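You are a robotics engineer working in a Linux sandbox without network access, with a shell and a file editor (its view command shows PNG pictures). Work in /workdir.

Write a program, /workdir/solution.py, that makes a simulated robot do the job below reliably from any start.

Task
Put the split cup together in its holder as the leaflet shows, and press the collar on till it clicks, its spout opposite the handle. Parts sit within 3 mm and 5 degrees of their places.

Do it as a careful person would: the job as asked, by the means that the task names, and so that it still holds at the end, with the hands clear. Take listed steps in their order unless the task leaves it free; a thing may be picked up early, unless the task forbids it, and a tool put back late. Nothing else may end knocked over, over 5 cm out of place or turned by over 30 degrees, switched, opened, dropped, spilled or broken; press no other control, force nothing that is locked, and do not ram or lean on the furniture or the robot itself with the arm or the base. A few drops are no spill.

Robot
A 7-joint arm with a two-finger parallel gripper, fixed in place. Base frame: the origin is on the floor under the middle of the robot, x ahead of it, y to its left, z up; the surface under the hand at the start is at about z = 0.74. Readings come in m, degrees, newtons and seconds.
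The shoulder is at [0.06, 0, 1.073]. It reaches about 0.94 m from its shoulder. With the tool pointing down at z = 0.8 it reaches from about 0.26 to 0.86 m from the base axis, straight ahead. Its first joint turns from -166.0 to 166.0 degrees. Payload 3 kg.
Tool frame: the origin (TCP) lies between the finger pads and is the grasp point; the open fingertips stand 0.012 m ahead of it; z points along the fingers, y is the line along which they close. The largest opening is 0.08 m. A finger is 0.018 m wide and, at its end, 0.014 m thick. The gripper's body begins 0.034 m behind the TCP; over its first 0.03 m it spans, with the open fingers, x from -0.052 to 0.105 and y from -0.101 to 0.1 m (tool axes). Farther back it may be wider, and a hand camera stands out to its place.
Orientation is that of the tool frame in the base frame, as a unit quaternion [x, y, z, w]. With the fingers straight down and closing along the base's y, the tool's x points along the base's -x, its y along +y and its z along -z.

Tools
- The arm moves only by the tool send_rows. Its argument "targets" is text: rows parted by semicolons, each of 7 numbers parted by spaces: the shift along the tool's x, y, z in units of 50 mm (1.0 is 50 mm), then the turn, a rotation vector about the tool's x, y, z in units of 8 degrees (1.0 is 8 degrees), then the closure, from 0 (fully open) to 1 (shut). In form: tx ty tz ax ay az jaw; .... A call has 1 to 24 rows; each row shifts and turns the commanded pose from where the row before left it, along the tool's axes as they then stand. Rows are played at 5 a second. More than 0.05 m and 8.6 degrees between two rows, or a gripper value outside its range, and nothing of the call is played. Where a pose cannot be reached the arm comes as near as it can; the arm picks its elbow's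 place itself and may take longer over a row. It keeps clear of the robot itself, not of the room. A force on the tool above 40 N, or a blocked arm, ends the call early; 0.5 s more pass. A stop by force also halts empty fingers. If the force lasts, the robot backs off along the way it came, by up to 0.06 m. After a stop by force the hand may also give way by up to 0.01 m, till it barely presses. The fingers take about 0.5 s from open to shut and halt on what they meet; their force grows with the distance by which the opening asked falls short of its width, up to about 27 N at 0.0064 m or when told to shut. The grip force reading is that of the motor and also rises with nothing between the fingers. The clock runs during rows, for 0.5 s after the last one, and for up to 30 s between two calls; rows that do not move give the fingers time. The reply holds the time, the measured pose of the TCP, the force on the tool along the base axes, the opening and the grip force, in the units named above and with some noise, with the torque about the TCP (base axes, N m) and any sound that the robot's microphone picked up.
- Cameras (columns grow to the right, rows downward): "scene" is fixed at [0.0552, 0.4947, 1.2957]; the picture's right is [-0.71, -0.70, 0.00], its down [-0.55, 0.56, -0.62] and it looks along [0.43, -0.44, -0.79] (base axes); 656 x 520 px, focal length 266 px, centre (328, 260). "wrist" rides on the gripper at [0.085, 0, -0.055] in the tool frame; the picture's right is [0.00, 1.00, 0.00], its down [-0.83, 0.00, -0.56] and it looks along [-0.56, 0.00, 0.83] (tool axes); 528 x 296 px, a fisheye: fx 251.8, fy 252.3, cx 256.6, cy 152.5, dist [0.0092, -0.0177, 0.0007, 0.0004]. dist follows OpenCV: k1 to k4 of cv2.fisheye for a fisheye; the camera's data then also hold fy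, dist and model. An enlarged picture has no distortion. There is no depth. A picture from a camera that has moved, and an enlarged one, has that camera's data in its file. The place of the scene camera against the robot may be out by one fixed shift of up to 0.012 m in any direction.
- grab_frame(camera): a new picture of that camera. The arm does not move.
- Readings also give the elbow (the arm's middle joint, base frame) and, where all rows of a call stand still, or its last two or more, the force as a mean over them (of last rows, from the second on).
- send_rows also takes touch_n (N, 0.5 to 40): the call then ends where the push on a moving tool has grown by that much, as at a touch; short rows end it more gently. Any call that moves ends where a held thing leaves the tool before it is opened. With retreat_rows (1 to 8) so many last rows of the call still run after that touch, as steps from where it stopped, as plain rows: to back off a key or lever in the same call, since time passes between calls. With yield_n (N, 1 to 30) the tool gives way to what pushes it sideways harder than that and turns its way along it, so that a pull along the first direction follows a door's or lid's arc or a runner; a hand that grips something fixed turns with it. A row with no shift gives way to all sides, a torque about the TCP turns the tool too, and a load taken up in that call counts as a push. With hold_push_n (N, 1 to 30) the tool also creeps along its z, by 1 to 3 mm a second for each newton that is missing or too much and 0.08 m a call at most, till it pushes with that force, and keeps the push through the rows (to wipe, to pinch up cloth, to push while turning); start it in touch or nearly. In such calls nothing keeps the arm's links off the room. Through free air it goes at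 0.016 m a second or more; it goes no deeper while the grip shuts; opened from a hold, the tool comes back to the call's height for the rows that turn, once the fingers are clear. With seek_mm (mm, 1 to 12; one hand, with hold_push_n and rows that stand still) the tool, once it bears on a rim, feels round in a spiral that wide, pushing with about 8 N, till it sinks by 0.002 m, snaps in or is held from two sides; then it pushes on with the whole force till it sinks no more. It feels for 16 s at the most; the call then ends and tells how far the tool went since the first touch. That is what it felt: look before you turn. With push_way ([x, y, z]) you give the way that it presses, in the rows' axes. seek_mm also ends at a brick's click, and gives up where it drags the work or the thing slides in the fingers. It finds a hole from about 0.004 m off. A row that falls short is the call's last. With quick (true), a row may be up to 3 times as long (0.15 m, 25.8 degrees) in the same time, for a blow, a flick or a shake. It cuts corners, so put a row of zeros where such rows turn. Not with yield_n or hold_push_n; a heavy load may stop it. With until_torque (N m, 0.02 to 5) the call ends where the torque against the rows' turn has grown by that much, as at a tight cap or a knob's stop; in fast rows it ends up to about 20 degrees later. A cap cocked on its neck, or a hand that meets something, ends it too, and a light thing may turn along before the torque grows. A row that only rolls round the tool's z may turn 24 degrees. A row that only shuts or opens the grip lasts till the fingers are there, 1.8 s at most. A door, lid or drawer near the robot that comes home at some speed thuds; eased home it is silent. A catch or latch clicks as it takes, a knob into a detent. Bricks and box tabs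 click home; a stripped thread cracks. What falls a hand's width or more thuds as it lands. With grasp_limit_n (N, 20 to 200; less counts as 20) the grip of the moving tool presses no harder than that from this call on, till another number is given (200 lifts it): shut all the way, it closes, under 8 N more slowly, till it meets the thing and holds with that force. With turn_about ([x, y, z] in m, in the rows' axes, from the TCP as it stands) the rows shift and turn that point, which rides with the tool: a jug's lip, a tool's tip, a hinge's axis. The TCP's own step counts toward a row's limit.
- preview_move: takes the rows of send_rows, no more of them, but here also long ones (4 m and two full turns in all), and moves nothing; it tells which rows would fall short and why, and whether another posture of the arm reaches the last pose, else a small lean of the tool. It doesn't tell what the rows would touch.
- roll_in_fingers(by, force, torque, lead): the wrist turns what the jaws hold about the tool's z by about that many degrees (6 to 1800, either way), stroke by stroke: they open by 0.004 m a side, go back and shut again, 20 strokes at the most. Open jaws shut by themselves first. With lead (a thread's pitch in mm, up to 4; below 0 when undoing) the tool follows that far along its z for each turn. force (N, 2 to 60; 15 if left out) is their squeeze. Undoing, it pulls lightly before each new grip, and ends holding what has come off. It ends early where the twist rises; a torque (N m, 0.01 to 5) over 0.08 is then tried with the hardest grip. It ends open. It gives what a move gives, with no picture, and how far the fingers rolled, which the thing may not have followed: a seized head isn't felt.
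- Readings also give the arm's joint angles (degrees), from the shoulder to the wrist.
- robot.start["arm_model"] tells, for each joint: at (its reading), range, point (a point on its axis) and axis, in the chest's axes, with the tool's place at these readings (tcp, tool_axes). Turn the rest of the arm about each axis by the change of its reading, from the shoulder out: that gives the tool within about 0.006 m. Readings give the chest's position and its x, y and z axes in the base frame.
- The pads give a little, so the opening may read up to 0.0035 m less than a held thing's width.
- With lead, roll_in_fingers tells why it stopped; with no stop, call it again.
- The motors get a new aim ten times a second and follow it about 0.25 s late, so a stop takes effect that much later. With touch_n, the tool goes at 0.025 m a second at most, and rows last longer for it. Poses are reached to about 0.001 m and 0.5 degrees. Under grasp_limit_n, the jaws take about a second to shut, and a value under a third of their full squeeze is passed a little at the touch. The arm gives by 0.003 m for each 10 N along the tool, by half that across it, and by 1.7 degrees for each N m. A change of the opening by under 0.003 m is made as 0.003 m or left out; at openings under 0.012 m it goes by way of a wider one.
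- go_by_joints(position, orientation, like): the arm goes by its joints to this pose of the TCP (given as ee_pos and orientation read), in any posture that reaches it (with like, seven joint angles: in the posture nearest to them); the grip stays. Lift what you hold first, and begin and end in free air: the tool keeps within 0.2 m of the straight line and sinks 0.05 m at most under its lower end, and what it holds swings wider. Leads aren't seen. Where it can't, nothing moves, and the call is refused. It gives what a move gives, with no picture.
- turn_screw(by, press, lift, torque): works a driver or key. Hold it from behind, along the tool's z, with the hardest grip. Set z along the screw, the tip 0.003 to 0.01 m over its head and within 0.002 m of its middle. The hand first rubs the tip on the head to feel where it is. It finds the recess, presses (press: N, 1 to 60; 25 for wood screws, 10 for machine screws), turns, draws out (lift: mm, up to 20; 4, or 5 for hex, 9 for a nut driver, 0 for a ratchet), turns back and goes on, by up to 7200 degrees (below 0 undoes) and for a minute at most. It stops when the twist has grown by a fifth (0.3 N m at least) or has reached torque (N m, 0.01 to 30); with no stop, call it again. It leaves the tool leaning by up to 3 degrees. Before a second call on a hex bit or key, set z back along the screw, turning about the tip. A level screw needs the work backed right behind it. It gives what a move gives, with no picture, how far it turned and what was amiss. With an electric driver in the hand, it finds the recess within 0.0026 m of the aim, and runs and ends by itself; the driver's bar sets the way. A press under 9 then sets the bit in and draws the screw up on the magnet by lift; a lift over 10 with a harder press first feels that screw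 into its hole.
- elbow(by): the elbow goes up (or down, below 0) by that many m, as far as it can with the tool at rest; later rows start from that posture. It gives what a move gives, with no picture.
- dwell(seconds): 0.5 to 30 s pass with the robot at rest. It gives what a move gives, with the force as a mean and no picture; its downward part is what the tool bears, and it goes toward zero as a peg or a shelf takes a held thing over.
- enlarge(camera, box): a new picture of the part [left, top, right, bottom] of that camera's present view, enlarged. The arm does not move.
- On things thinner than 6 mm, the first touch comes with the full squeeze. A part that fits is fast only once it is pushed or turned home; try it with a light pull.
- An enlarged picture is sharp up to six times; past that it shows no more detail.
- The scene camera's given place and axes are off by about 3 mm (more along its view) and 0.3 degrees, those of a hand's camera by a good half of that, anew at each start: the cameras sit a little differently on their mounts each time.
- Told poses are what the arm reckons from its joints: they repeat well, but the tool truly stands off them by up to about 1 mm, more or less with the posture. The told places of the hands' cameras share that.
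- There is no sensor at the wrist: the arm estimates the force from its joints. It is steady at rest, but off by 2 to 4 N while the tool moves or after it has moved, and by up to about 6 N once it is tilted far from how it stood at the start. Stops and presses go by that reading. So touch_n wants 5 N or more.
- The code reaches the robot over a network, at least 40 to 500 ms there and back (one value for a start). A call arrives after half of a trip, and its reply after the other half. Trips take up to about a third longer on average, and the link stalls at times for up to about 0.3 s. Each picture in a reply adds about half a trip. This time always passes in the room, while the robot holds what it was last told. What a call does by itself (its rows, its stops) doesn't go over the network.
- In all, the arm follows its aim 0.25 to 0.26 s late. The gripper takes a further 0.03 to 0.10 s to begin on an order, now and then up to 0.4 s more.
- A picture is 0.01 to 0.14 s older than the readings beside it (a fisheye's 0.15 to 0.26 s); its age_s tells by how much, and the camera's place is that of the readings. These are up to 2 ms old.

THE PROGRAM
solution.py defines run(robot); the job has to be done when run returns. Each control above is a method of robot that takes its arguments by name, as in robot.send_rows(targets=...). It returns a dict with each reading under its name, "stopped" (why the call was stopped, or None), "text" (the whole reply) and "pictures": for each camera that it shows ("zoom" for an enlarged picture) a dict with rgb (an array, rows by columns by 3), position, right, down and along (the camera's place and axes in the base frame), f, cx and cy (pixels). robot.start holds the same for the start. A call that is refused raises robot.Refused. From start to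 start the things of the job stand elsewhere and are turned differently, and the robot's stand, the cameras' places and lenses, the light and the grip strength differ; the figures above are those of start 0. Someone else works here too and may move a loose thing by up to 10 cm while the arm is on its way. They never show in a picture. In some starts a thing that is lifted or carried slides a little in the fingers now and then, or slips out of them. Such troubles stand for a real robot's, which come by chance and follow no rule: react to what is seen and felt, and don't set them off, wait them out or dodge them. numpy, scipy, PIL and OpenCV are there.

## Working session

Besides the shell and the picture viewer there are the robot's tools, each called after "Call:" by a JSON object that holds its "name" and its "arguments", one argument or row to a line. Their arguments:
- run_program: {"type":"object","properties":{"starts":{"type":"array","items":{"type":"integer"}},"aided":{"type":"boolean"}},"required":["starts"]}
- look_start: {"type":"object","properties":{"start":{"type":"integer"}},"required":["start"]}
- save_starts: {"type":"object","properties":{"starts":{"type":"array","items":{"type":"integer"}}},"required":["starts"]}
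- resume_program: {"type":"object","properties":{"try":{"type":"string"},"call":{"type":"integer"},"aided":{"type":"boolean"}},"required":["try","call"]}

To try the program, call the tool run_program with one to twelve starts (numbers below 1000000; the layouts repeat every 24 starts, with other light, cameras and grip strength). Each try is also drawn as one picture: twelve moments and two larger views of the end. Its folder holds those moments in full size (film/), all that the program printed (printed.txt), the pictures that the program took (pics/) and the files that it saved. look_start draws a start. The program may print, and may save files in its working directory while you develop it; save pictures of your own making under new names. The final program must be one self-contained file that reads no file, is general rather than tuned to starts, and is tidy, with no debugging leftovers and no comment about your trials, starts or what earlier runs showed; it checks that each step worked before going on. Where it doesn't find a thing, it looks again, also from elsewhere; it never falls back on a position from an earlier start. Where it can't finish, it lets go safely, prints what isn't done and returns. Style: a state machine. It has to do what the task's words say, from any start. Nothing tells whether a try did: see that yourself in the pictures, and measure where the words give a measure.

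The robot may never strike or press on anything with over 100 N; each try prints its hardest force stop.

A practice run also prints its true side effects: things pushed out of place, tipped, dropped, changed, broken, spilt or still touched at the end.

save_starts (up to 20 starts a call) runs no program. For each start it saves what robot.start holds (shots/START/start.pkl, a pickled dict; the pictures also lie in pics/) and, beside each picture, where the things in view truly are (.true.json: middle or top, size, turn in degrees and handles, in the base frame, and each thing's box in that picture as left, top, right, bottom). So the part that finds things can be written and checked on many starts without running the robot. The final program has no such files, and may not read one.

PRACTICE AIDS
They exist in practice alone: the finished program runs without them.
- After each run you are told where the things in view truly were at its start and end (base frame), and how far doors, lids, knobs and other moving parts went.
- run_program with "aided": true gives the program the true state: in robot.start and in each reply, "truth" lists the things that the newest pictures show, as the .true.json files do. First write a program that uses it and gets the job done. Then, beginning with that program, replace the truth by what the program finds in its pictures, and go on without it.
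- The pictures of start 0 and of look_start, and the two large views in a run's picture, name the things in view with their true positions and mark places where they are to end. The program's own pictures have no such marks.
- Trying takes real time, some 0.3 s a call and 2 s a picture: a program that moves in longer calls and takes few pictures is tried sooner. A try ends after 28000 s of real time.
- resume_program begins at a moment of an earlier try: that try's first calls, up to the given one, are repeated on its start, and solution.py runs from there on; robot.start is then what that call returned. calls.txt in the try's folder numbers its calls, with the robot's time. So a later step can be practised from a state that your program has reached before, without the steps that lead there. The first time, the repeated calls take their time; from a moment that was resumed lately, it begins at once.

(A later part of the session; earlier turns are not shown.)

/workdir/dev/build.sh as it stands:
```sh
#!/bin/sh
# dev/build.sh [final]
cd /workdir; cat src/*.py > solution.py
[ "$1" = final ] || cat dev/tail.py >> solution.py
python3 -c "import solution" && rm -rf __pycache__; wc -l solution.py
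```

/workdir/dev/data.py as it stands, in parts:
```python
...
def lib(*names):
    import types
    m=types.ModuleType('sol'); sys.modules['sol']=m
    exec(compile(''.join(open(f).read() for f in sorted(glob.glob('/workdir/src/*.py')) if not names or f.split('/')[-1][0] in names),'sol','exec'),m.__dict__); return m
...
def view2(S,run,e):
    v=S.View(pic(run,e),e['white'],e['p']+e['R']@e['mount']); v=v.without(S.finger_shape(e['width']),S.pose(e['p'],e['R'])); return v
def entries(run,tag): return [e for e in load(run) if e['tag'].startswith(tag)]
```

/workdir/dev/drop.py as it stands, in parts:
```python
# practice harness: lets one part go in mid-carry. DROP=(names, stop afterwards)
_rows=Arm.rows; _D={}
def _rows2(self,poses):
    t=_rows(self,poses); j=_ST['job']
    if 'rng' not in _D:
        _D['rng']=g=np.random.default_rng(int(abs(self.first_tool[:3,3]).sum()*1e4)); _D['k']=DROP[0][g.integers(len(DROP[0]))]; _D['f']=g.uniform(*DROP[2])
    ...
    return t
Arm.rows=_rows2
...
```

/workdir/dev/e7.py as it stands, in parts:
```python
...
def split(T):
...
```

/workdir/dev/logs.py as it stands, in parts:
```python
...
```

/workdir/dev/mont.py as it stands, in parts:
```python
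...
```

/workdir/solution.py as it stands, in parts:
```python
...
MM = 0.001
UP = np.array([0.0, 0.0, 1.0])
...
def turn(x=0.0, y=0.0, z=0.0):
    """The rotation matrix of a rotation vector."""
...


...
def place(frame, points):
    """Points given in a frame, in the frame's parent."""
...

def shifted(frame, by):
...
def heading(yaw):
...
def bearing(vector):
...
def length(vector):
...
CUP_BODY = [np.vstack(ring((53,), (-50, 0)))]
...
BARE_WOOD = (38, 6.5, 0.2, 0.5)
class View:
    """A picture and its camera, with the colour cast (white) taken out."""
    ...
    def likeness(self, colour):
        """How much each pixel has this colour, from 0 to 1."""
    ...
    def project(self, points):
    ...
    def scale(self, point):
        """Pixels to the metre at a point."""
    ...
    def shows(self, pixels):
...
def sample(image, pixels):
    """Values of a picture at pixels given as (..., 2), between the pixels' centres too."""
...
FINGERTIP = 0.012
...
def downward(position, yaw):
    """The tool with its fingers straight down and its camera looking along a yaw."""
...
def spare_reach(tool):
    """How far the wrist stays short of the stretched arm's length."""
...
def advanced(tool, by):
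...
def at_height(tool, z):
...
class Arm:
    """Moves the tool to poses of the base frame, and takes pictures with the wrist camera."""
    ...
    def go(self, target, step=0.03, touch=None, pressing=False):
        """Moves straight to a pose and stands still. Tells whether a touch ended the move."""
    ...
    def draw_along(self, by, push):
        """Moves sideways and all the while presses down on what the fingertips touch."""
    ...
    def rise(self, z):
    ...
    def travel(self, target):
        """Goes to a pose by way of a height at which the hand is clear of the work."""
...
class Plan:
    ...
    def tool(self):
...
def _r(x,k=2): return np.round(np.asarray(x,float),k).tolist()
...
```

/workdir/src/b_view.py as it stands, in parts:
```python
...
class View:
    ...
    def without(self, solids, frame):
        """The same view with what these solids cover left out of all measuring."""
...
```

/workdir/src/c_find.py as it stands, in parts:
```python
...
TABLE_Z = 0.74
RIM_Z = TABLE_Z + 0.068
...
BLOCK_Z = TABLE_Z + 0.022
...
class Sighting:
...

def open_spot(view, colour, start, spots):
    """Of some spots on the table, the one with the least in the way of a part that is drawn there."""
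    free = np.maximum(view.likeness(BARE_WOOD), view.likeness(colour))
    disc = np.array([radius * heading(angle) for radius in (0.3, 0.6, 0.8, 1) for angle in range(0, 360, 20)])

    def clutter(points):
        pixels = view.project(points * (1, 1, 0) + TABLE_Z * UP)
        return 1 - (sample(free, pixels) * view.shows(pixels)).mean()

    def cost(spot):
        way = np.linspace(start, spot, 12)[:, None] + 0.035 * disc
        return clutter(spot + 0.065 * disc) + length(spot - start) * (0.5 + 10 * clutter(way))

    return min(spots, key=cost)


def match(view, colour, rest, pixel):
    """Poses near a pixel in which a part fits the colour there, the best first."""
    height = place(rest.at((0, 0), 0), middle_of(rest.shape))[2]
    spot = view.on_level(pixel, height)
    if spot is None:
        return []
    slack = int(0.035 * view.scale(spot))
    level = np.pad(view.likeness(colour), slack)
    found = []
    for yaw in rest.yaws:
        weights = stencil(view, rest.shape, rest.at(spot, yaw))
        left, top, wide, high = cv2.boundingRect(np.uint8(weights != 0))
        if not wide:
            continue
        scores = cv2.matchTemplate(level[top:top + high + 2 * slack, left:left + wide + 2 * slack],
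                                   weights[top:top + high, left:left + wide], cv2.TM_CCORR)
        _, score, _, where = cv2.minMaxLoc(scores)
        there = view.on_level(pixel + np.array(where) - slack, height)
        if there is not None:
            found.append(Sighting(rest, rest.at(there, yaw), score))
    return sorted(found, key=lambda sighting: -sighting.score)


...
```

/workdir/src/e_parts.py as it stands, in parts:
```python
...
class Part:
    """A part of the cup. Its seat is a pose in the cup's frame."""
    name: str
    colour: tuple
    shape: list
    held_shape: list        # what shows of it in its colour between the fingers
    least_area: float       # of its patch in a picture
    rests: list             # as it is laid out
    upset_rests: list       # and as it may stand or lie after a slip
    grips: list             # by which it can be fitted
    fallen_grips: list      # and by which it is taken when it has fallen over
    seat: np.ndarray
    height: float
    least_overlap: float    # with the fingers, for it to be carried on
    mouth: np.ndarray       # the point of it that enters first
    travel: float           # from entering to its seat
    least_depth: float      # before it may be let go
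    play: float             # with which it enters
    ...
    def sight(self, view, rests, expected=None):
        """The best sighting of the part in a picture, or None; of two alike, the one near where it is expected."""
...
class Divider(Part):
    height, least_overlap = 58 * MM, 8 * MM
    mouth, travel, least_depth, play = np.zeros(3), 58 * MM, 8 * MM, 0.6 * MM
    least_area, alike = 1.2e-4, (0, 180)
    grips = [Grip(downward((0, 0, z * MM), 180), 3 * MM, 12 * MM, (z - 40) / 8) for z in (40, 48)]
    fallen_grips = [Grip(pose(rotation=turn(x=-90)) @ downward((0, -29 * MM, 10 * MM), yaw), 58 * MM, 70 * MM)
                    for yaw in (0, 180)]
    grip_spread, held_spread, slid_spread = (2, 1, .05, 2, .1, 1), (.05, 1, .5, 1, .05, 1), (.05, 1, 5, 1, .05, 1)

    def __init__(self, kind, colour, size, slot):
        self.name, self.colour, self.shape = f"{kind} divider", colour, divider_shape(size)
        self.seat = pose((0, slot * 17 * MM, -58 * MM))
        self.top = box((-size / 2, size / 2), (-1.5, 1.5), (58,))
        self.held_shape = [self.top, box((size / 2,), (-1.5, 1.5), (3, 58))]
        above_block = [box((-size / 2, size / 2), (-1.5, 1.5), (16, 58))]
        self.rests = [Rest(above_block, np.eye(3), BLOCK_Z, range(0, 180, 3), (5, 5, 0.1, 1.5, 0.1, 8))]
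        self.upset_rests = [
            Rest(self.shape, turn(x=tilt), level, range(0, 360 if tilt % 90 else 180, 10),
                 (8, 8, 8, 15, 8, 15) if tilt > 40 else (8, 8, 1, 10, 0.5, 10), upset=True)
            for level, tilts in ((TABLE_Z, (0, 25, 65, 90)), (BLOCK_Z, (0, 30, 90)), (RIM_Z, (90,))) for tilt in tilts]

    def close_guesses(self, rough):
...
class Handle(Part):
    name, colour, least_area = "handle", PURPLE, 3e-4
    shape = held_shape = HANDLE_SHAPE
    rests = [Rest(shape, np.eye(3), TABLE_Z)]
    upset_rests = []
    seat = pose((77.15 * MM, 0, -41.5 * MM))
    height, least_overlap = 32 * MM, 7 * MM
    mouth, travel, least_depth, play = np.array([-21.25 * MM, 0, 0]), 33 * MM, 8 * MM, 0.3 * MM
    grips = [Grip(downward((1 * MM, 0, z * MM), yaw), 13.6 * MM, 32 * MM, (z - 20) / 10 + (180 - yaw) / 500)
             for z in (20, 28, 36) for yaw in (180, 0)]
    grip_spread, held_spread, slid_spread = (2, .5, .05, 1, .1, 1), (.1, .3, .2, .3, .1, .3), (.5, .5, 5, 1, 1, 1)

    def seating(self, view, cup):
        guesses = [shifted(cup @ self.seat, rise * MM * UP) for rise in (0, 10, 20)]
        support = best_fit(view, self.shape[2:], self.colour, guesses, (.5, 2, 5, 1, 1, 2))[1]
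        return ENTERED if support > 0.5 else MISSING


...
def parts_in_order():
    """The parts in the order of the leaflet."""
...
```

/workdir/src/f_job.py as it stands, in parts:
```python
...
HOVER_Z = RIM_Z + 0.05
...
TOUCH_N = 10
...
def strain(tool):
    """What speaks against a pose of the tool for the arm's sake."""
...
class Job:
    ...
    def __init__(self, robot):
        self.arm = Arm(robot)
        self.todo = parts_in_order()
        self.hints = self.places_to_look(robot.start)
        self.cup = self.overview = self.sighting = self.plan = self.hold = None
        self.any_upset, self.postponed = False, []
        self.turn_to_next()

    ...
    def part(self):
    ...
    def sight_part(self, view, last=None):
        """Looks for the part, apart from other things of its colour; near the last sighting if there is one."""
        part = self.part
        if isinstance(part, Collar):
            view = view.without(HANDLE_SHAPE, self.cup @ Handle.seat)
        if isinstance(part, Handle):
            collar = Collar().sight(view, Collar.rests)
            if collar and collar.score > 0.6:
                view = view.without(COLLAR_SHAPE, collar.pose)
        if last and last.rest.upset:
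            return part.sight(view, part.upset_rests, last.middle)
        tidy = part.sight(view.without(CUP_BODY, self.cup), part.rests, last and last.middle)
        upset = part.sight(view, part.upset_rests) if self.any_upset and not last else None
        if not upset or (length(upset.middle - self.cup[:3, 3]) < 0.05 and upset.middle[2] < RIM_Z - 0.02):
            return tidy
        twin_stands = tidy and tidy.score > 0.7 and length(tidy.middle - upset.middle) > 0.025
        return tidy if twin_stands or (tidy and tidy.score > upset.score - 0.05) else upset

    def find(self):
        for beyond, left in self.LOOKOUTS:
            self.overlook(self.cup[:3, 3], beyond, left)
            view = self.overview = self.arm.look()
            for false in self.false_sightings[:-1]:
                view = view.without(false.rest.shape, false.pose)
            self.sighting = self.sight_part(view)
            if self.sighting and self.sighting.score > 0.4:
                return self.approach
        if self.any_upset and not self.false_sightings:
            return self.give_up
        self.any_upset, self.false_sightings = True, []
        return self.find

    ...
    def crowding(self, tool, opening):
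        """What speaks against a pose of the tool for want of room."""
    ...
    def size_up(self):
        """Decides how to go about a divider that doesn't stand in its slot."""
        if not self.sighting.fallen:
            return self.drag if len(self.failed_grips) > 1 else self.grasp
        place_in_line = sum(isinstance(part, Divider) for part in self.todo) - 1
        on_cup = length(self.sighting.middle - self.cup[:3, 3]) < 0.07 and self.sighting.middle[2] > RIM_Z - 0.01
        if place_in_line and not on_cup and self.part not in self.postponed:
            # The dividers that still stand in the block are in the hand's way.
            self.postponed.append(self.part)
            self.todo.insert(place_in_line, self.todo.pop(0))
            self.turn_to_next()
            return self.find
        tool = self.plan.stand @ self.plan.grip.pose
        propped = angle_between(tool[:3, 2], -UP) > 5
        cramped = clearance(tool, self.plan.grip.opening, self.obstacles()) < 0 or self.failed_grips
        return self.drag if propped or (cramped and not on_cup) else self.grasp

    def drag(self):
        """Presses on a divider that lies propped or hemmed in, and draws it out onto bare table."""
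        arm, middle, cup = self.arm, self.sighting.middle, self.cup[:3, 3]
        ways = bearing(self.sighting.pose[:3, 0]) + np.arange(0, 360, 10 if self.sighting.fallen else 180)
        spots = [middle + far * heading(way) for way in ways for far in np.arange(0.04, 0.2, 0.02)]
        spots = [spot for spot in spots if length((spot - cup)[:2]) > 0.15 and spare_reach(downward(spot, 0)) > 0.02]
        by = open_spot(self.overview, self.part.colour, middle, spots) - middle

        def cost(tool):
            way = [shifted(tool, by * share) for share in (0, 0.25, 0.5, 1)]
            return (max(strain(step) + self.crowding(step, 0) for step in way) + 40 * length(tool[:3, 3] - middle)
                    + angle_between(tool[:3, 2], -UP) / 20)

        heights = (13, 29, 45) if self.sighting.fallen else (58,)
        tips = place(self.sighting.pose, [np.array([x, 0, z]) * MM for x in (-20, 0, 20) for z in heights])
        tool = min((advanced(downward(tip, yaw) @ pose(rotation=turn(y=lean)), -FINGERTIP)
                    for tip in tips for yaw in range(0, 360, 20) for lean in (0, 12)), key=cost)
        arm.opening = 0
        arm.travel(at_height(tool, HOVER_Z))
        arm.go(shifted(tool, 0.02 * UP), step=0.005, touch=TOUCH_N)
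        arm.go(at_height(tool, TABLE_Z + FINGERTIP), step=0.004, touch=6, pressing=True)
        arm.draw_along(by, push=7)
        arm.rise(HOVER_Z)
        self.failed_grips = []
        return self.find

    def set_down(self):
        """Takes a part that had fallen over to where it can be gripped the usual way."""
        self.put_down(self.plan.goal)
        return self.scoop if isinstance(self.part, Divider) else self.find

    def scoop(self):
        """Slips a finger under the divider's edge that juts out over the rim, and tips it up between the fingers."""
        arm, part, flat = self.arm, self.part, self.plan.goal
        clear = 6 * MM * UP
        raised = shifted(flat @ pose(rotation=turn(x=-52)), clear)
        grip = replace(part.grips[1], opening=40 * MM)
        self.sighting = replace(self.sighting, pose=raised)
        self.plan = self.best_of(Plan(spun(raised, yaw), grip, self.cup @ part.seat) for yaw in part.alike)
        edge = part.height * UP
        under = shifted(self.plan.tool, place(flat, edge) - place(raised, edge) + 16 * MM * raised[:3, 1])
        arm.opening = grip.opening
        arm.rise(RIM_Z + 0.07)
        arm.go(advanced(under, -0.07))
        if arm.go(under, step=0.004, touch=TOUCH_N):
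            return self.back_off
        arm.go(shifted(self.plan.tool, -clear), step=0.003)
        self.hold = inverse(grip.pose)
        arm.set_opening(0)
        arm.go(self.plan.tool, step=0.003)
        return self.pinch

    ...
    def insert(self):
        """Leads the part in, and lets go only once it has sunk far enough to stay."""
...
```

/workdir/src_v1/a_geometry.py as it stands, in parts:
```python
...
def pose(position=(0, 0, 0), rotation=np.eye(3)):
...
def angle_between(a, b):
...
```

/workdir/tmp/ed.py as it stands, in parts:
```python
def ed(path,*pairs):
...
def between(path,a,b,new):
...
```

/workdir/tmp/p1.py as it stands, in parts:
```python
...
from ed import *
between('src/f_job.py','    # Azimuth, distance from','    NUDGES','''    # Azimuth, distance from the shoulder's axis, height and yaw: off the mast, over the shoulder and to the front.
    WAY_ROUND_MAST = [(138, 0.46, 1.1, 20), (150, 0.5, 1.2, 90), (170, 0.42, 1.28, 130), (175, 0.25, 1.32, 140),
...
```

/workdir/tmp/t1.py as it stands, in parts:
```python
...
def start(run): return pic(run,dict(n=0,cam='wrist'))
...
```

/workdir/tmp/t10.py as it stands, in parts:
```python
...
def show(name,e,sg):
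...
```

View /workdir/tmp/a.png

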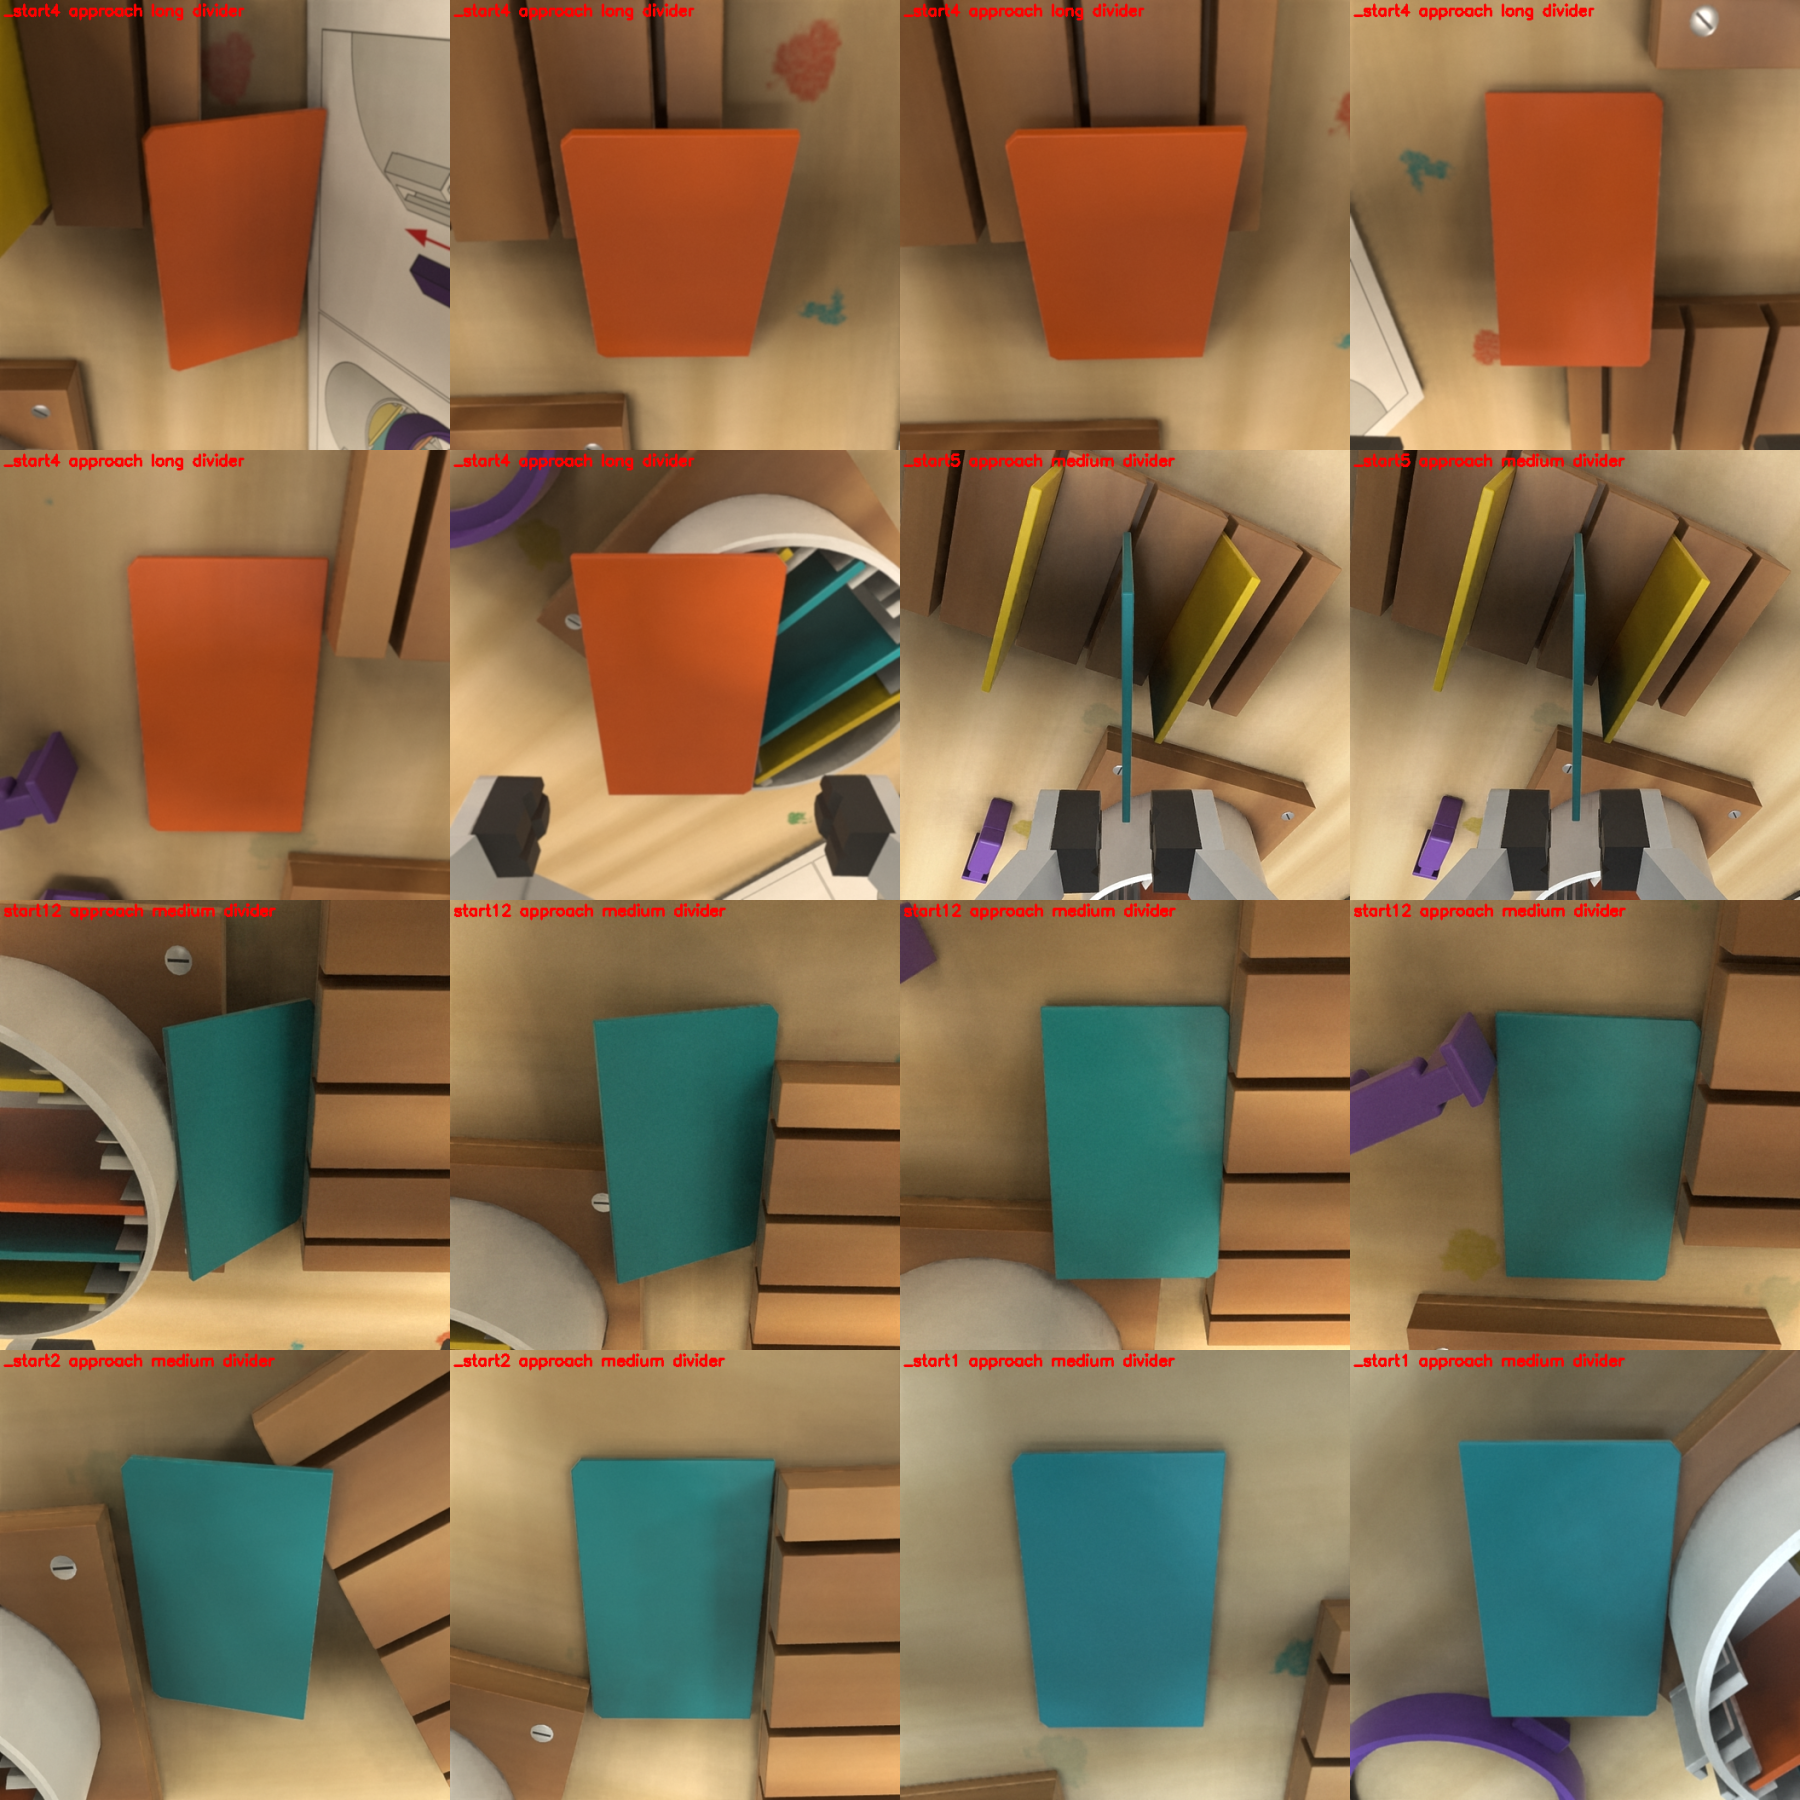

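```bash
cd /workdir && cat > dev/watch.py <<'E'
# practice harness: scene close-ups after each move of some states. WATCH=(states, stop after n pictures)
_go3=Arm.go; _W=[0]
def _snap(self):
    j=_ST['job']; r=self.robot.r; v=View(r.start['pictures']['scene'],np.ones(3)); c=v.project(self.tool[:3,3]*.5+j.cup[:3,3]*.5); h=.12*v.scale(j.cup[:3,3])
    a=r.enlarge(camera='scene',box=[int(x) for x in (*np.maximum(c-h,0),*np.minimum(c+h,(655,519)))])['pictures']['zoom']['rgb']
    b=r.grab_frame(camera='wrist')['pictures']['wrist']['rgb']
    cv2.imwrite('w%02d.png'%_W[0],np.vstack([cv2.resize(a,(528,528)),b])[:,:,::-1]); _W[0]+=1
    print('   snap',_W[0],_r(self.tool[:3,3]*1000,1),_r(self.tool[:3,2]),_r(self.tool[:3,0]),_ST['rep']['joint angles'],self.width)
    if _W[0]>=WATCH[1]: raise SystemError('enough')
def _go4(self,*a,**k):
    r=_go3(self,*a,**k)
    if _ST['state'].split(' ')[0] in WATCH[0]: _snap(self)
    return r
Arm.go=_go4
E
dev/build.sh && (echo "DROP=([0,1,2,3,4],False,(0.05,0.95))"; cat dev/drop.py; echo "WATCH=(['scoop'],5)"; cat dev/watch.py) >> solution.py
```

```text
1409 solution.py
```

Call:
{"name": "run_program", "arguments": {
  "starts": [4]
}}

```text
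start 4: the program ran to its end; ended at 399 s after 204 calls; force stops 0; side effects: none; picture: runs/041_start4/film.png
truly, at the start (base frame, m): short divider middle [0.024, 0.758, 0.775], turned 1.0 degrees; medium divider middle [0.026, 0.662, 0.775], turned 1.0 degrees; long divider middle [0.024, 0.79, 0.775], turned 1.0 degrees; medium divider middle [0.025, 0.726, 0.775], turned 1.0 degrees; short divider middle [0.025, 0.694, 0.775], turned 1.0 degrees; slide-in handle middle [0.106, 0.517, 0.756], turned -70.0 degrees; spout collar middle [0.226, 0.536, 0.752], turned -2.0 degrees; pouring strainer middle [-0.195, 0.527, 0.757], turned 0.0 degrees; slotted block middle [0.025, 0.726, 0.751], turned 1.0 degrees; drip tray middle [-0.195, 0.702, 0.747], turned 0.0 degrees; split cup body middle [0.209, 0.687, 0.777], turned 0.0 degrees
truly, at the end (base frame, m): short divider middle [0.205, 0.72, 0.779], turned -179.0 degrees; medium divider middle [0.205, 0.703, 0.779], turned -179.0 degrees; long divider middle [0.221, 0.663, 0.809], turned 45.0 degrees; medium divider middle [0.206, 0.67, 0.779], turned -179.0 degrees; slide-in handle middle [0.106, 0.517, 0.756], turned -70.0 degrees; spout collar middle [0.226, 0.536, 0.752], turned -2.0 degrees; split cup body middle [0.209, 0.687, 0.777], turned 1.0 degrees; slotted block middle [0.002, 0.725, 0.751], turned -8.0 degrees; split cup leaflet middle [0.189, 0.97, 0.873], turned 6.0 degrees
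                        ^^^^^^^^^^^^^^^^^^^^^^^^^^^ SystemError: enough
```

```bash
cd /workdir && grep -A12 '^set_down' runs/041_start4/out.txt | cut -c1-200; python3 -c "
import cv2,glob,numpy as np
cv2.imwrite('tmp/a.png',cv2.resize(np.hstack([cv2.imread(f) for f in sorted(glob.glob('runs/041_start4/w*.png'))]),None,fx=.75,fy=.75,interpolation=cv2.INTER_AREA))"
```

```text
set_down long divider #180 t364
scoop long divider #188 t382
   snap 1 [238.9, 653.0, 877.5] [-0.01, -0.01, -1.0] [-0.69, -0.72, 0.01] [54.0, 38.4, 24.0, 96.0, -18.9, 50.2, 39.6] 0.0403
   snap 2 [277.0, 616.3, 867.1] [-0.44, 0.43, -0.79] [-0.69, -0.72, -0.0] [16.8, 47.2, 51.8, 112.9, 4.8, 26.3, 5.2] 0.0403
   snap 3 [245.9, 646.8, 811.5] [-0.44, 0.42, -0.79] [-0.69, -0.72, 0.0] [26.0, 54.5, 46.5, 107.8, 3.0, 21.3, 6.4] 0.0403
   snap 4 [238.4, 653.6, 847.0] [-0.44, 0.42, -0.79] [-0.69, -0.72, 0.0] [25.7, 50.6, 48.2, 108.5, 4.1, 23.3, 8.6] 0.0403
   snap 5 [239.3, 653.2, 853.4] [-0.44, 0.42, -0.79] [-0.69, -0.72, 0.0] [25.3, 49.8, 48.7, 108.8, 4.3, 23.8, 8.7] 0.0
Traceback (most recent call last):
  File "solution.py", line 1407, in run
    _ST['job']=j=Job(_Robot(robot)); j.run(); print('END t%.0f calls %d'%(_ST['t'],_ST['n']))
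                                     ~~~~~^^
  File "solution.py", line 915, in run
    state = state() if self.visits[state] <= self.MOST_VISITS else self.give_up()
```

View /workdir/tmp/a.png

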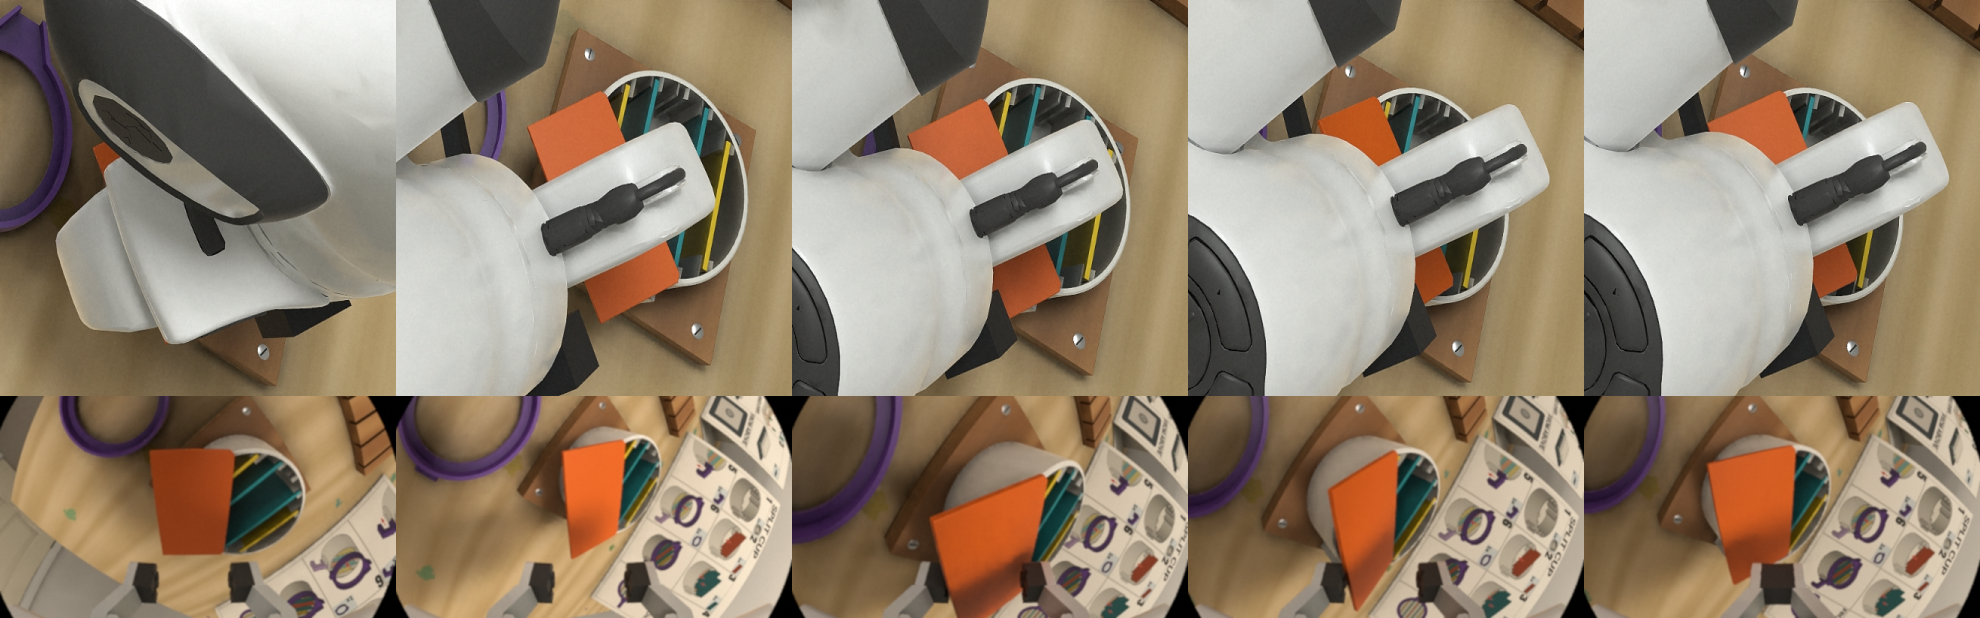

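```bash
cd /workdir && for b in $(seq -w 20 38); do for f in runs/0${b}_*/out.txt; do [ -f $f ] || continue; grep -q 'OFF DROP' $f && continue; echo $f; done; done > tmp/nat.txt; wc -l tmp/nat.txt; for f in $(cat tmp/nat.txt); do grep -B4 '^recover' $f | tr '\n' '|' | sed 's/  */ /g' | cut -c1-330 | awk -v f=$f -v r="$(grep -c '^Done' $f)" '{print substr(f,6,14), r, $0}'; done
```

```text
85 tmp/nat.txt
024_start36/ou 1  hold [0.1, -0.3, -0.4, -0.1, -0.2, -0.1] w 0.0131 sup 0.98 ov 7.6|align handle #148 t233| HEARD thud [-0.5, 0.7, 2.0]| STOP stopped in row 3: the held thing left the tool; the commanded pose is now the measured one [0.3073, 0.5523, 0.8802] [-0.5, 0.7, 2.0]|recover handle #149 t235|
026_start111/o 1  hold [-0.3, 0.0, -12.2, 0.0, 0.1, -0.0] w 0.0023 sup 0.81 ov 17.8|insert long divider #30 t46| mouth [-0.2, 0.2, 2.6] [0.3, 0.1, 0.0]| STOP stopped in row 9: the held thing left the tool; the commanded pose is now the measured one [0.6303, 0.4122, 0.8383] [0.4, 0.7, 1.8]|recover long divider #33 t52|
026_start115/o 1  hold [-0.7, -0.0, -0.3, -0.0, -0.1, -0.0] w 0.0024 sup 0.91 ov 29.7|insert medium divider #54 t82| mouth [0.5, -0.0, 2.0] [0.1, -0.1, 0.0]| STOP stopped in row 8: the held thing left the tool; the commanded pose is now the measured one [0.5367, 0.3872, 0.8283] [-2.1, 0.6, 1.1]|recover medium divider #57 t88|
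026_start116/o 0 get_ready long divider #0 t0|recover long divider #2 t2|survey long divider #2 t2|recover long divider #3 t6|survey long divider #3 t6|recover long divider #4 t7|survey long divider #4 t7| REFUSED go_by_joints it found no way there; nothing moved|recover long divider #7 t12|survey long divider #7 t12| REFUSED go_by_joints it fou
031_start77/ou 0 get_ready long divider #0 t0|get_ready long divider #8 t19|survey long divider #8 t19| OFF mishap fell short [-0.0599, 0.281, 1.0783] [120.4, -46.9, -7.8, 158.3, -3.5, 67.5, 115.0]|recover long divider #9 t22|
036_start124/o 0  hold [-1.0, -0.0, 0.2, -0.0, 0.1, -0.0] w 0.0026 sup 0.89 ov 30.2|align medium divider #71 t125| HEARD thud [-1.5, -2.8, 1.9]| STOP stopped in row 16: the held thing left the tool; the commanded pose is now the measured one [0.1334, 0.6869, 0.8829] [-1.5, -2.8, 1.9]|recover medium divider #72 t130|
036_start131/o 1 grasp collar #167 t280| hold [0.5, -0.0, -0.6, -0.0, 0.5, -0.0] w 0.0031 sup 0.85 ov 11.1|lift collar #171 t289| STOP stopped in row 4: the held thing left the tool; the commanded pose is now the measured one [0.646, 0.3168, 0.8684] [0.1, 0.3, 1.2]|recover collar #173 t293|
037_start139/o 0  hold [0.2, -0.0, 0.7, -0.0, -0.1, -0.0] w 0.0023 sup 0.97 ov 30.7|align medium divider #74 t141| HEARD thud [0.0, -0.7, 0.6]| STOP stopped in row 14: the held thing left the tool; the commanded pose is now the measured one [0.4686, 0.4386, 0.8825] [0.0, -0.7, 0.6]|recover medium divider #75 t145|
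037_start140/o 0  sight upright [323.0, 690.0, 752.0] 166.0 0.94| grip [-19.0, 52.0, 24.0] -160.0 lean 0.1|grasp collar #170 t256| STOP stopped in row 1: the force on the tool passed its limit at 40 N (the readings are from after the stop); the commanded pose is now the measured one [0.3247, 0.6351, 0.764] [0.8, -0.3, 1.8]|recover collar #173 t2
037_start141/o 1  hold [-2.2, 0.0, -19.9, 0.0, 0.1, 0.0] w 0.0022 sup 0.99 ov 10.1|insert medium divider #78 t114| mouth [-0.2, -0.0, 2.4] [0.3, 0.1, -0.1]| STOP stopped in row 4: the held thing left the tool; the commanded pose is now the measured one [0.4791, 0.3976, 0.861] [-1.2, -0.8, 1.6]|recover medium divider #81 t119|
```

```bash
cd /workdir && grep -B5 -A8 '^size_up' runs/040_start1/out.txt | head -24; grep -B4 '^size_up medium' runs/040_start3/out.txt runs/040_start4/out.txt | cut -c1-100
```

```text
find medium divider #85 t133
   sight t91 [104.0, 737.0, 736.0] -99.0 0.98
approach medium divider #87 t137
   sight t90 [104.0, 733.0, 739.0] -99.0 0.97
   grip [0.0, 10.0, 29.0] -0.0 lean 0.2
size_up medium divider #90 t147
find short divider #90 t147
   sight t1 [11.0, 718.0, 783.0] 171.0 0.83
approach short divider #94 t163
   sight t0 [12.0, 718.0, 775.0] 172.0 0.86
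   grip [0.0, 0.0, 40.0] 180.0 lean 0.0
grasp short divider #96 t169
pinch short divider #98 t176
   hold [-1.0, -0.0, 0.2, -0.0, 0.0, -0.0] w 0.0027 sup 0.57 ov 30.2
--
find short divider #114 t196
   sight t4 [16.0, 792.0, 769.0] -7.0 0.83
approach short divider #116 t200
   sight t7 [18.0, 782.0, 764.0] 172.0 0.74
   grip [0.0, 0.0, 40.0] 180.0 lean 5.7
size_up short divider #118 t206
grasp short divider #118 t206
pinch short divider #120 t217
   hold [-4.3, -0.0, -1.4, -0.0, -0.2, 0.0] w 0.0027 sup 0.48 ov 28.7
runs/040_start3/out.txt-   sight t22 [435.0, 562.0, 786.0] -23.0 0.78
runs/040_start3/out.txt-approach medium divider #108 t220
runs/040_start3/out.txt-   sight t0 [436.0, 557.0, 771.0] 156.0 0.87
runs/040_start3/out.txt-   grip [0.0, 0.0, 40.0] 180.0 lean 0.1
runs/040_start3/out.txt:size_up medium divider #110 t225
--
runs/040_start4/out.txt-   grip [0.0, 0.0, 40.0] 180.0 lean 4.6
runs/040_start4/out.txt-approach medium divider #87 t165
runs/040_start4/out.txt-   sight t0 [32.0, 722.0, 771.0] 1.0 0.86
runs/040_start4/out.txt-   grip [0.0, 0.0, 40.0] 180.0 lean 0.1
runs/040_start4/out.txt:size_up medium divider #89 t171
```

```bash
cd /workdir && cat > tmp/cls.py <<'E'
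import sys; sys.path.insert(0,'/workdir/dev')
from data import *
from multiprocessing import Pool
S=lib()
P={p.name:p for p in S.parts_in_order()}
def one(a):
    run,e=a; part=P[e['tag'][5:]]; v=view2(S,run,e)
    t=part.sight(v.without(S.CUP_BODY,e['cup']),part.rests); u=part.sight(v,part.upset_rests)
    f=lambda s:'%.2f %s'%(s.score,np.round(s.middle*1000)) if s else None
    return '%s %d %s | tidy %s | upset %s t%.0f lv%.3f'%(run[-11:],e['n'],part.name[:3],f(t),f(u),S.angle_between(u.pose[:3,2],S.UP) if u else 0,u.rest.level if u else 0)
J=[]
for run in sys.argv[1:]:
    L=[e for e in entries(run,'find') if 'divider' in e['tag']]; J+=[(run,e) for e in L[:8]]
with Pool(2) as p:
    for r in p.imap(one,J): print(r)
E
OMP_NUM_THREADS=1 timeout 570 python3 tmp/cls.py runs/040_start{0,1,3,4,5,14}
```

```text
/040_start0 21 lon | tidy 0.72 [379. 515. 783.] | upset 0.75 [387. 537. 765.] t19 lv0.740
/040_start0 41 lon | tidy None | upset None t0 lv0.000
/040_start0 43 lon | tidy None | upset None t0 lv0.000
/040_start0 46 lon | tidy 0.21 [382. 477. 783.] | upset 0.30 [400. 483. 768.] t31 lv0.740
/040_start0 48 lon | tidy 0.51 [401. 431. 783.] | upset 0.81 [450. 505. 736.] t107 lv0.740
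/040_start0 68 lon | tidy None | upset None t0 lv0.000
/040_start0 70 lon | tidy None | upset None t0 lv0.000
/040_start0 73 lon | tidy 0.20 [379. 493. 783.] | upset 0.27 [369. 521. 757.] t57 lv0.740
/040_start1 22 lon | tidy 0.86 [ 25. 804. 783.] | upset 0.84 [ 17. 819. 765.] t12 lv0.740
/040_start1 58 med | tidy 0.85 [  5. 680. 783.] | upset 0.86 [ -0. 685. 769.] t3 lv0.740
/040_start1 78 med | tidy 0.77 [ 17. 742. 783.] | upset 0.98 [104. 737. 735.] t90 lv0.740
/040_start1 107 med | tidy 0.39 [ 96. 718. 783.] | upset 0.98 [104. 737. 736.] t91 lv0.740
/040_start1 116 sho | tidy 0.83 [ 11. 718. 783.] | upset 0.85 [  6. 724. 769.] t5 lv0.740
/040_start1 141 sho | tidy 0.74 [ 23. 780. 783.] | upset 0.83 [ 16. 792. 769.] t4 lv0.740
/040_start1 178 med | tidy 0.39 [132. 711. 783.] | upset 0.98 [104. 737. 736.] t91 lv0.740
/040_start1 193 med | tidy 0.44 [ 98. 656. 783.] | upset 0.98 [106. 660. 736.] t91 lv0.740
/040_start3 21 lon | tidy 0.56 [449. 613. 783.] | upset 0.77 [451. 620. 786.] t35 lv0.762
/040_start3 40 lon | tidy 0.48 [464. 606. 783.] | upset 0.62 [483. 655. 752.] t70 lv0.740
/040_start3 55 lon | tidy 0.52 [464. 602. 783.] | upset 0.65 [466. 611. 787.] t38 lv0.762
/040_start3 76 lon | tidy None | upset None t0 lv0.000
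/040_start3 78 lon | tidy None | upset None t0 lv0.000
/040_start3 80 lon | tidy 0.19 [477. 588. 783.] | upset 0.34 [475. 631. 754.] t64 lv0.740
/040_start3 83 lon | tidy None | upset 0.37 [545. 610. 752.] t74 lv0.740
/040_start3 85 lon | tidy None | upset 0.54 [463. 604. 767.] t32 lv0.740
/040_start4 22 lon | tidy 0.55 [ 24. 785. 783.] | upset 0.74 [ 15. 813. 766.] t31 lv0.740
/040_start4 35 lon | tidy 0.54 [ 25. 784. 783.] | upset 0.72 [ 16. 813. 767.] t31 lv0.740
/040_start4 48 lon | tidy 0.53 [ 24. 784. 783.] | upset 0.73 [ 15. 813. 767.] t32 lv0.740
/040_start4 68 lon | tidy 0.58 [ 79. 780. 783.] | upset 0.67 [ 76. 804. 762.] t82 lv0.762
/040_start4 77 med | tidy 0.90 [ 26. 660. 783.] | upset 0.91 [ 20. 669. 769.] t8 lv0.740
/040_start4 106 med | tidy 0.59 [ 24. 723. 783.] | upset 0.73 [ 16. 741. 766.] t21 lv0.740
/040_start4 137 sho | tidy 0.86 [ 23. 751. 783.] | upset 0.88 [ 15. 771. 764.] t81 lv0.762
/040_start4 164 sho | tidy 0.84 [ 24. 688. 783.] | upset 0.85 [ 19. 699. 769.] t9 lv0.740
/040_start5 21 lon | tidy 0.86 [  6. 552. 783.] | upset 0.85 [  2. 561. 769.] t8 lv0.740
/040_start5 53 med | tidy 0.86 [  5. 490. 783.] | upset 0.85 [ -0. 496. 769.] t4 lv0.740
/040_start5 74 med | tidy 0.83 [  5. 427. 783.] | upset 0.92 [ 24. 505. 791.] t0 lv0.762
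/040_start5 105 med | tidy 0.59 [ 24. 505. 783.] | upset 0.90 [ 24. 506. 790.] t0 lv0.762
/040_start5 117 med | tidy 0.60 [ 24. 505. 783.] | upset 0.91 [ 24. 505. 790.] t0 lv0.762
/040_start5 129 med | tidy 0.59 [ 23. 505. 783.] | upset 0.89 [ 23. 505. 791.] t0 lv0.762
/040_start5 141 med | tidy 0.32 [-45. 455. 783.] | upset 0.77 [161. 633. 766.] t29 lv0.740
/040_start5 155 med | tidy 0.31 [-46. 454. 783.] | upset 0.78 [160. 631. 767.] t29 lv0.740
040_start14 20 lon | tidy 0.62 [428. 532. 783.] | upset 0.75 [430. 536. 786.] t28 lv0.762
040_start14 50 med | tidy 0.94 [357. 427. 783.] | upset 0.90 [358. 435. 769.] t7 lv0.740
040_start14 71 med | tidy 0.87 [393. 481. 783.] | upset 0.86 [511. 401. 805.] t91 lv0.808
```

```bash
cd /workdir && python3 - <<'E'
import sys; sys.path.insert(0,'tmp')
from ed import *
between('src/c_find.py',"def open_spot(","def match(",'''def clutter(view, colour, points):
    """How much of the table under some points isn't bare, leaving aside a thing of the given colour."""
    pixels = view.project(points * (1, 1, 0) + TABLE_Z * UP)
    return 1 - (sample(view.likeness(BARE_WOOD) + view.likeness(colour), pixels).clip(0, 1) * view.shows(pixels)).mean()


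''')
between('src/f_job.py',"        if last and last.rest.upset:","    def find(",'''        expected, beside_cup = last and last.middle, view.without(CUP_BODY, self.cup)
        if last and not last.rest.upset or not self.any_upset:
            return part.sight(beside_cup, part.rests, expected)
        on_cup = part.sight(view, part.rests_on_cup, expected)
        if on_cup and on_cup.score > 0.75 and self.is_on_cup(on_cup):
            return on_cup
        if last:
            # From close above, the height of a standing part doesn't show.
            rests = [rest for rest in part.upset_rests if last.fallen or rest.level == last.rest.level]
            return part.sight(beside_cup, rests, expected)
        tidy, upset = (part.sight(beside_cup, rests) for rests in (part.rests, part.upset_rests))
        if not (tidy and upset):
            return tidy or upset
        if tidy.score > 0.55 and length(tidy.middle - upset.middle) > 0.035:
            return tidy
        return upset if upset.score > tidy.score + (0.1 if upset.score > 0.8 or self.failed_grips else 0.22) else tidy

    def is_on_cup(self, sighting):
        return length(sighting.middle - self.cup[:3, 3]) < 0.07 and sighting.middle[2] > RIM_Z - 0.015

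''')
ed('src/e_parts.py',"""    upset_rests: list       # and as it may stand or lie after a slip
""","""    upset_rests: list       # as it may stand or lie after a slip,
    rests_on_cup: list      # also on top of the cup
""",
"""((TABLE_Z, (0, 25, 65, 90)), (BLOCK_Z, (0, 30, 90)), (RIM_Z, (90,))) for tilt in tilts]
""","""((TABLE_Z, (25, 65, 90)), (BLOCK_Z, (0, 30, 90))) for tilt in tilts]
        self.rests_on_cup = [replace(self.upset_rests[-1], level=RIM_Z)]
""",
"""    upset_rests = []
    seat = pose((77""","""    upset_rests = rests_on_cup = []
    seat = pose((77""",
"""    upset_rests = []
    seat = pose((0, 0, -7""","""    upset_rests = rests_on_cup = []
    seat = pose((0, 0, -7""",
"(z - 40) / 8) for z in (40, 48)]","(z - 40) / 8) for z in (40, 48, 56)]")
ed('src/f_job.py',"""        on_cup = length(self.sighting.middle - self.cup[:3, 3]) < 0.07 and self.sighting.middle[2] > RIM_Z - 0.01
""","""        on_cup = self.is_on_cup(self.sighting)
""","len(self.failed_grips) > 1 else","len(self.failed_grips) > 3 else")
between('src/f_job.py',"    def drag(self):","    def set_down(",'''    def way_out(self):
        """The shift that takes a divider onto bare table without shoving anything."""
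        sighting = self.sighting
        half = np.vstack(self.part.shape)[:, 0].max()
        face = place(sighting.pose, list(itertools.product(np.linspace(-half, half, 12), [0], np.linspace(0, 0.058, 9))))
        around = sighting.middle + [far * heading(way) for far in (0.04, 0.055, 0.07) for way in range(0, 360, 15)]

        def cost(by):
            spot, swept = sighting.middle + by, face + np.linspace(0, by, 12)[:, None]
            in_the_way, nearby = (clutter(self.overview, self.part.colour, points) for points in (swept, around + by))
            return (length(by) * (0.5 + 50 * in_the_way) + nearby + 30 * max(0.02 - spare_reach(downward(spot, 0)), 0)
                    + 10 * max(0.16 - length((spot - self.cup[:3, 3])[:2]), 0))

        ways = bearing(sighting.pose[:3, 0]) + np.arange(0, 360, 10 if sighting.fallen else 180)
        return min((far * heading(way) for way in ways for far in np.arange(0.04, 0.2, 0.02)), key=cost)

    def drag(self):
        """Presses on a divider that lies propped or hemmed in, and draws it out onto bare table."""
        arm, middle, by = self.arm, self.sighting.middle, self.way_out()

        def cost(tool):
            way = [shifted(tool, by * share) for share in (0, 0.25, 0.5, 1)]
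            return (max(strain(step) + self.crowding(step, 0) for step in way) + 40 * length(tool[:3, 3] - middle)
                    + 150 * tool[2, 3] + angle_between(tool[:3, 2], -UP) / 20)

        heights = (13, 29, 45) if self.sighting.fallen else (58,)
        tips = place(self.sighting.pose, [np.array([x, 0, z]) * MM for x in (-20, 0, 20) for z in heights])
        tool = min((advanced(downward(tip, yaw) @ pose(rotation=turn(y=lean)), -FINGERTIP)
                    for tip in tips for yaw in range(0, 360, 20) for lean in (0, 12)), key=cost)
        arm.opening = 0
        arm.travel(at_height(tool, HOVER_Z))
        arm.go(shifted(tool, 0.02 * UP), step=0.005, touch=TOUCH_N)
        arm.go(at_height(tool, TABLE_Z + FINGERTIP), step=0.004, touch=6, pressing=True)
        arm.draw_along(by, push=7)
        arm.rise(HOVER_Z)
        self.failed_grips = []
        return self.find

''')
ed('src/f_job.py',"""        clear = 6 * MM * UP
        raised = shifted(flat @ pose(rotation=turn(x=-52)), clear)
""","""        raised = shifted(flat @ pose(rotation=turn(x=-52)), 6 * MM * UP)
""","""        arm.go(shifted(self.plan.tool, -clear), step=0.003)
        self.hold""","""        self.hold""")
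E
dev/build.sh && (echo "DROP=([0,1,2,3,4],False,(0.05,0.95))"; cat dev/drop.py) >> solution.py
```

```text
1422 solution.py
```

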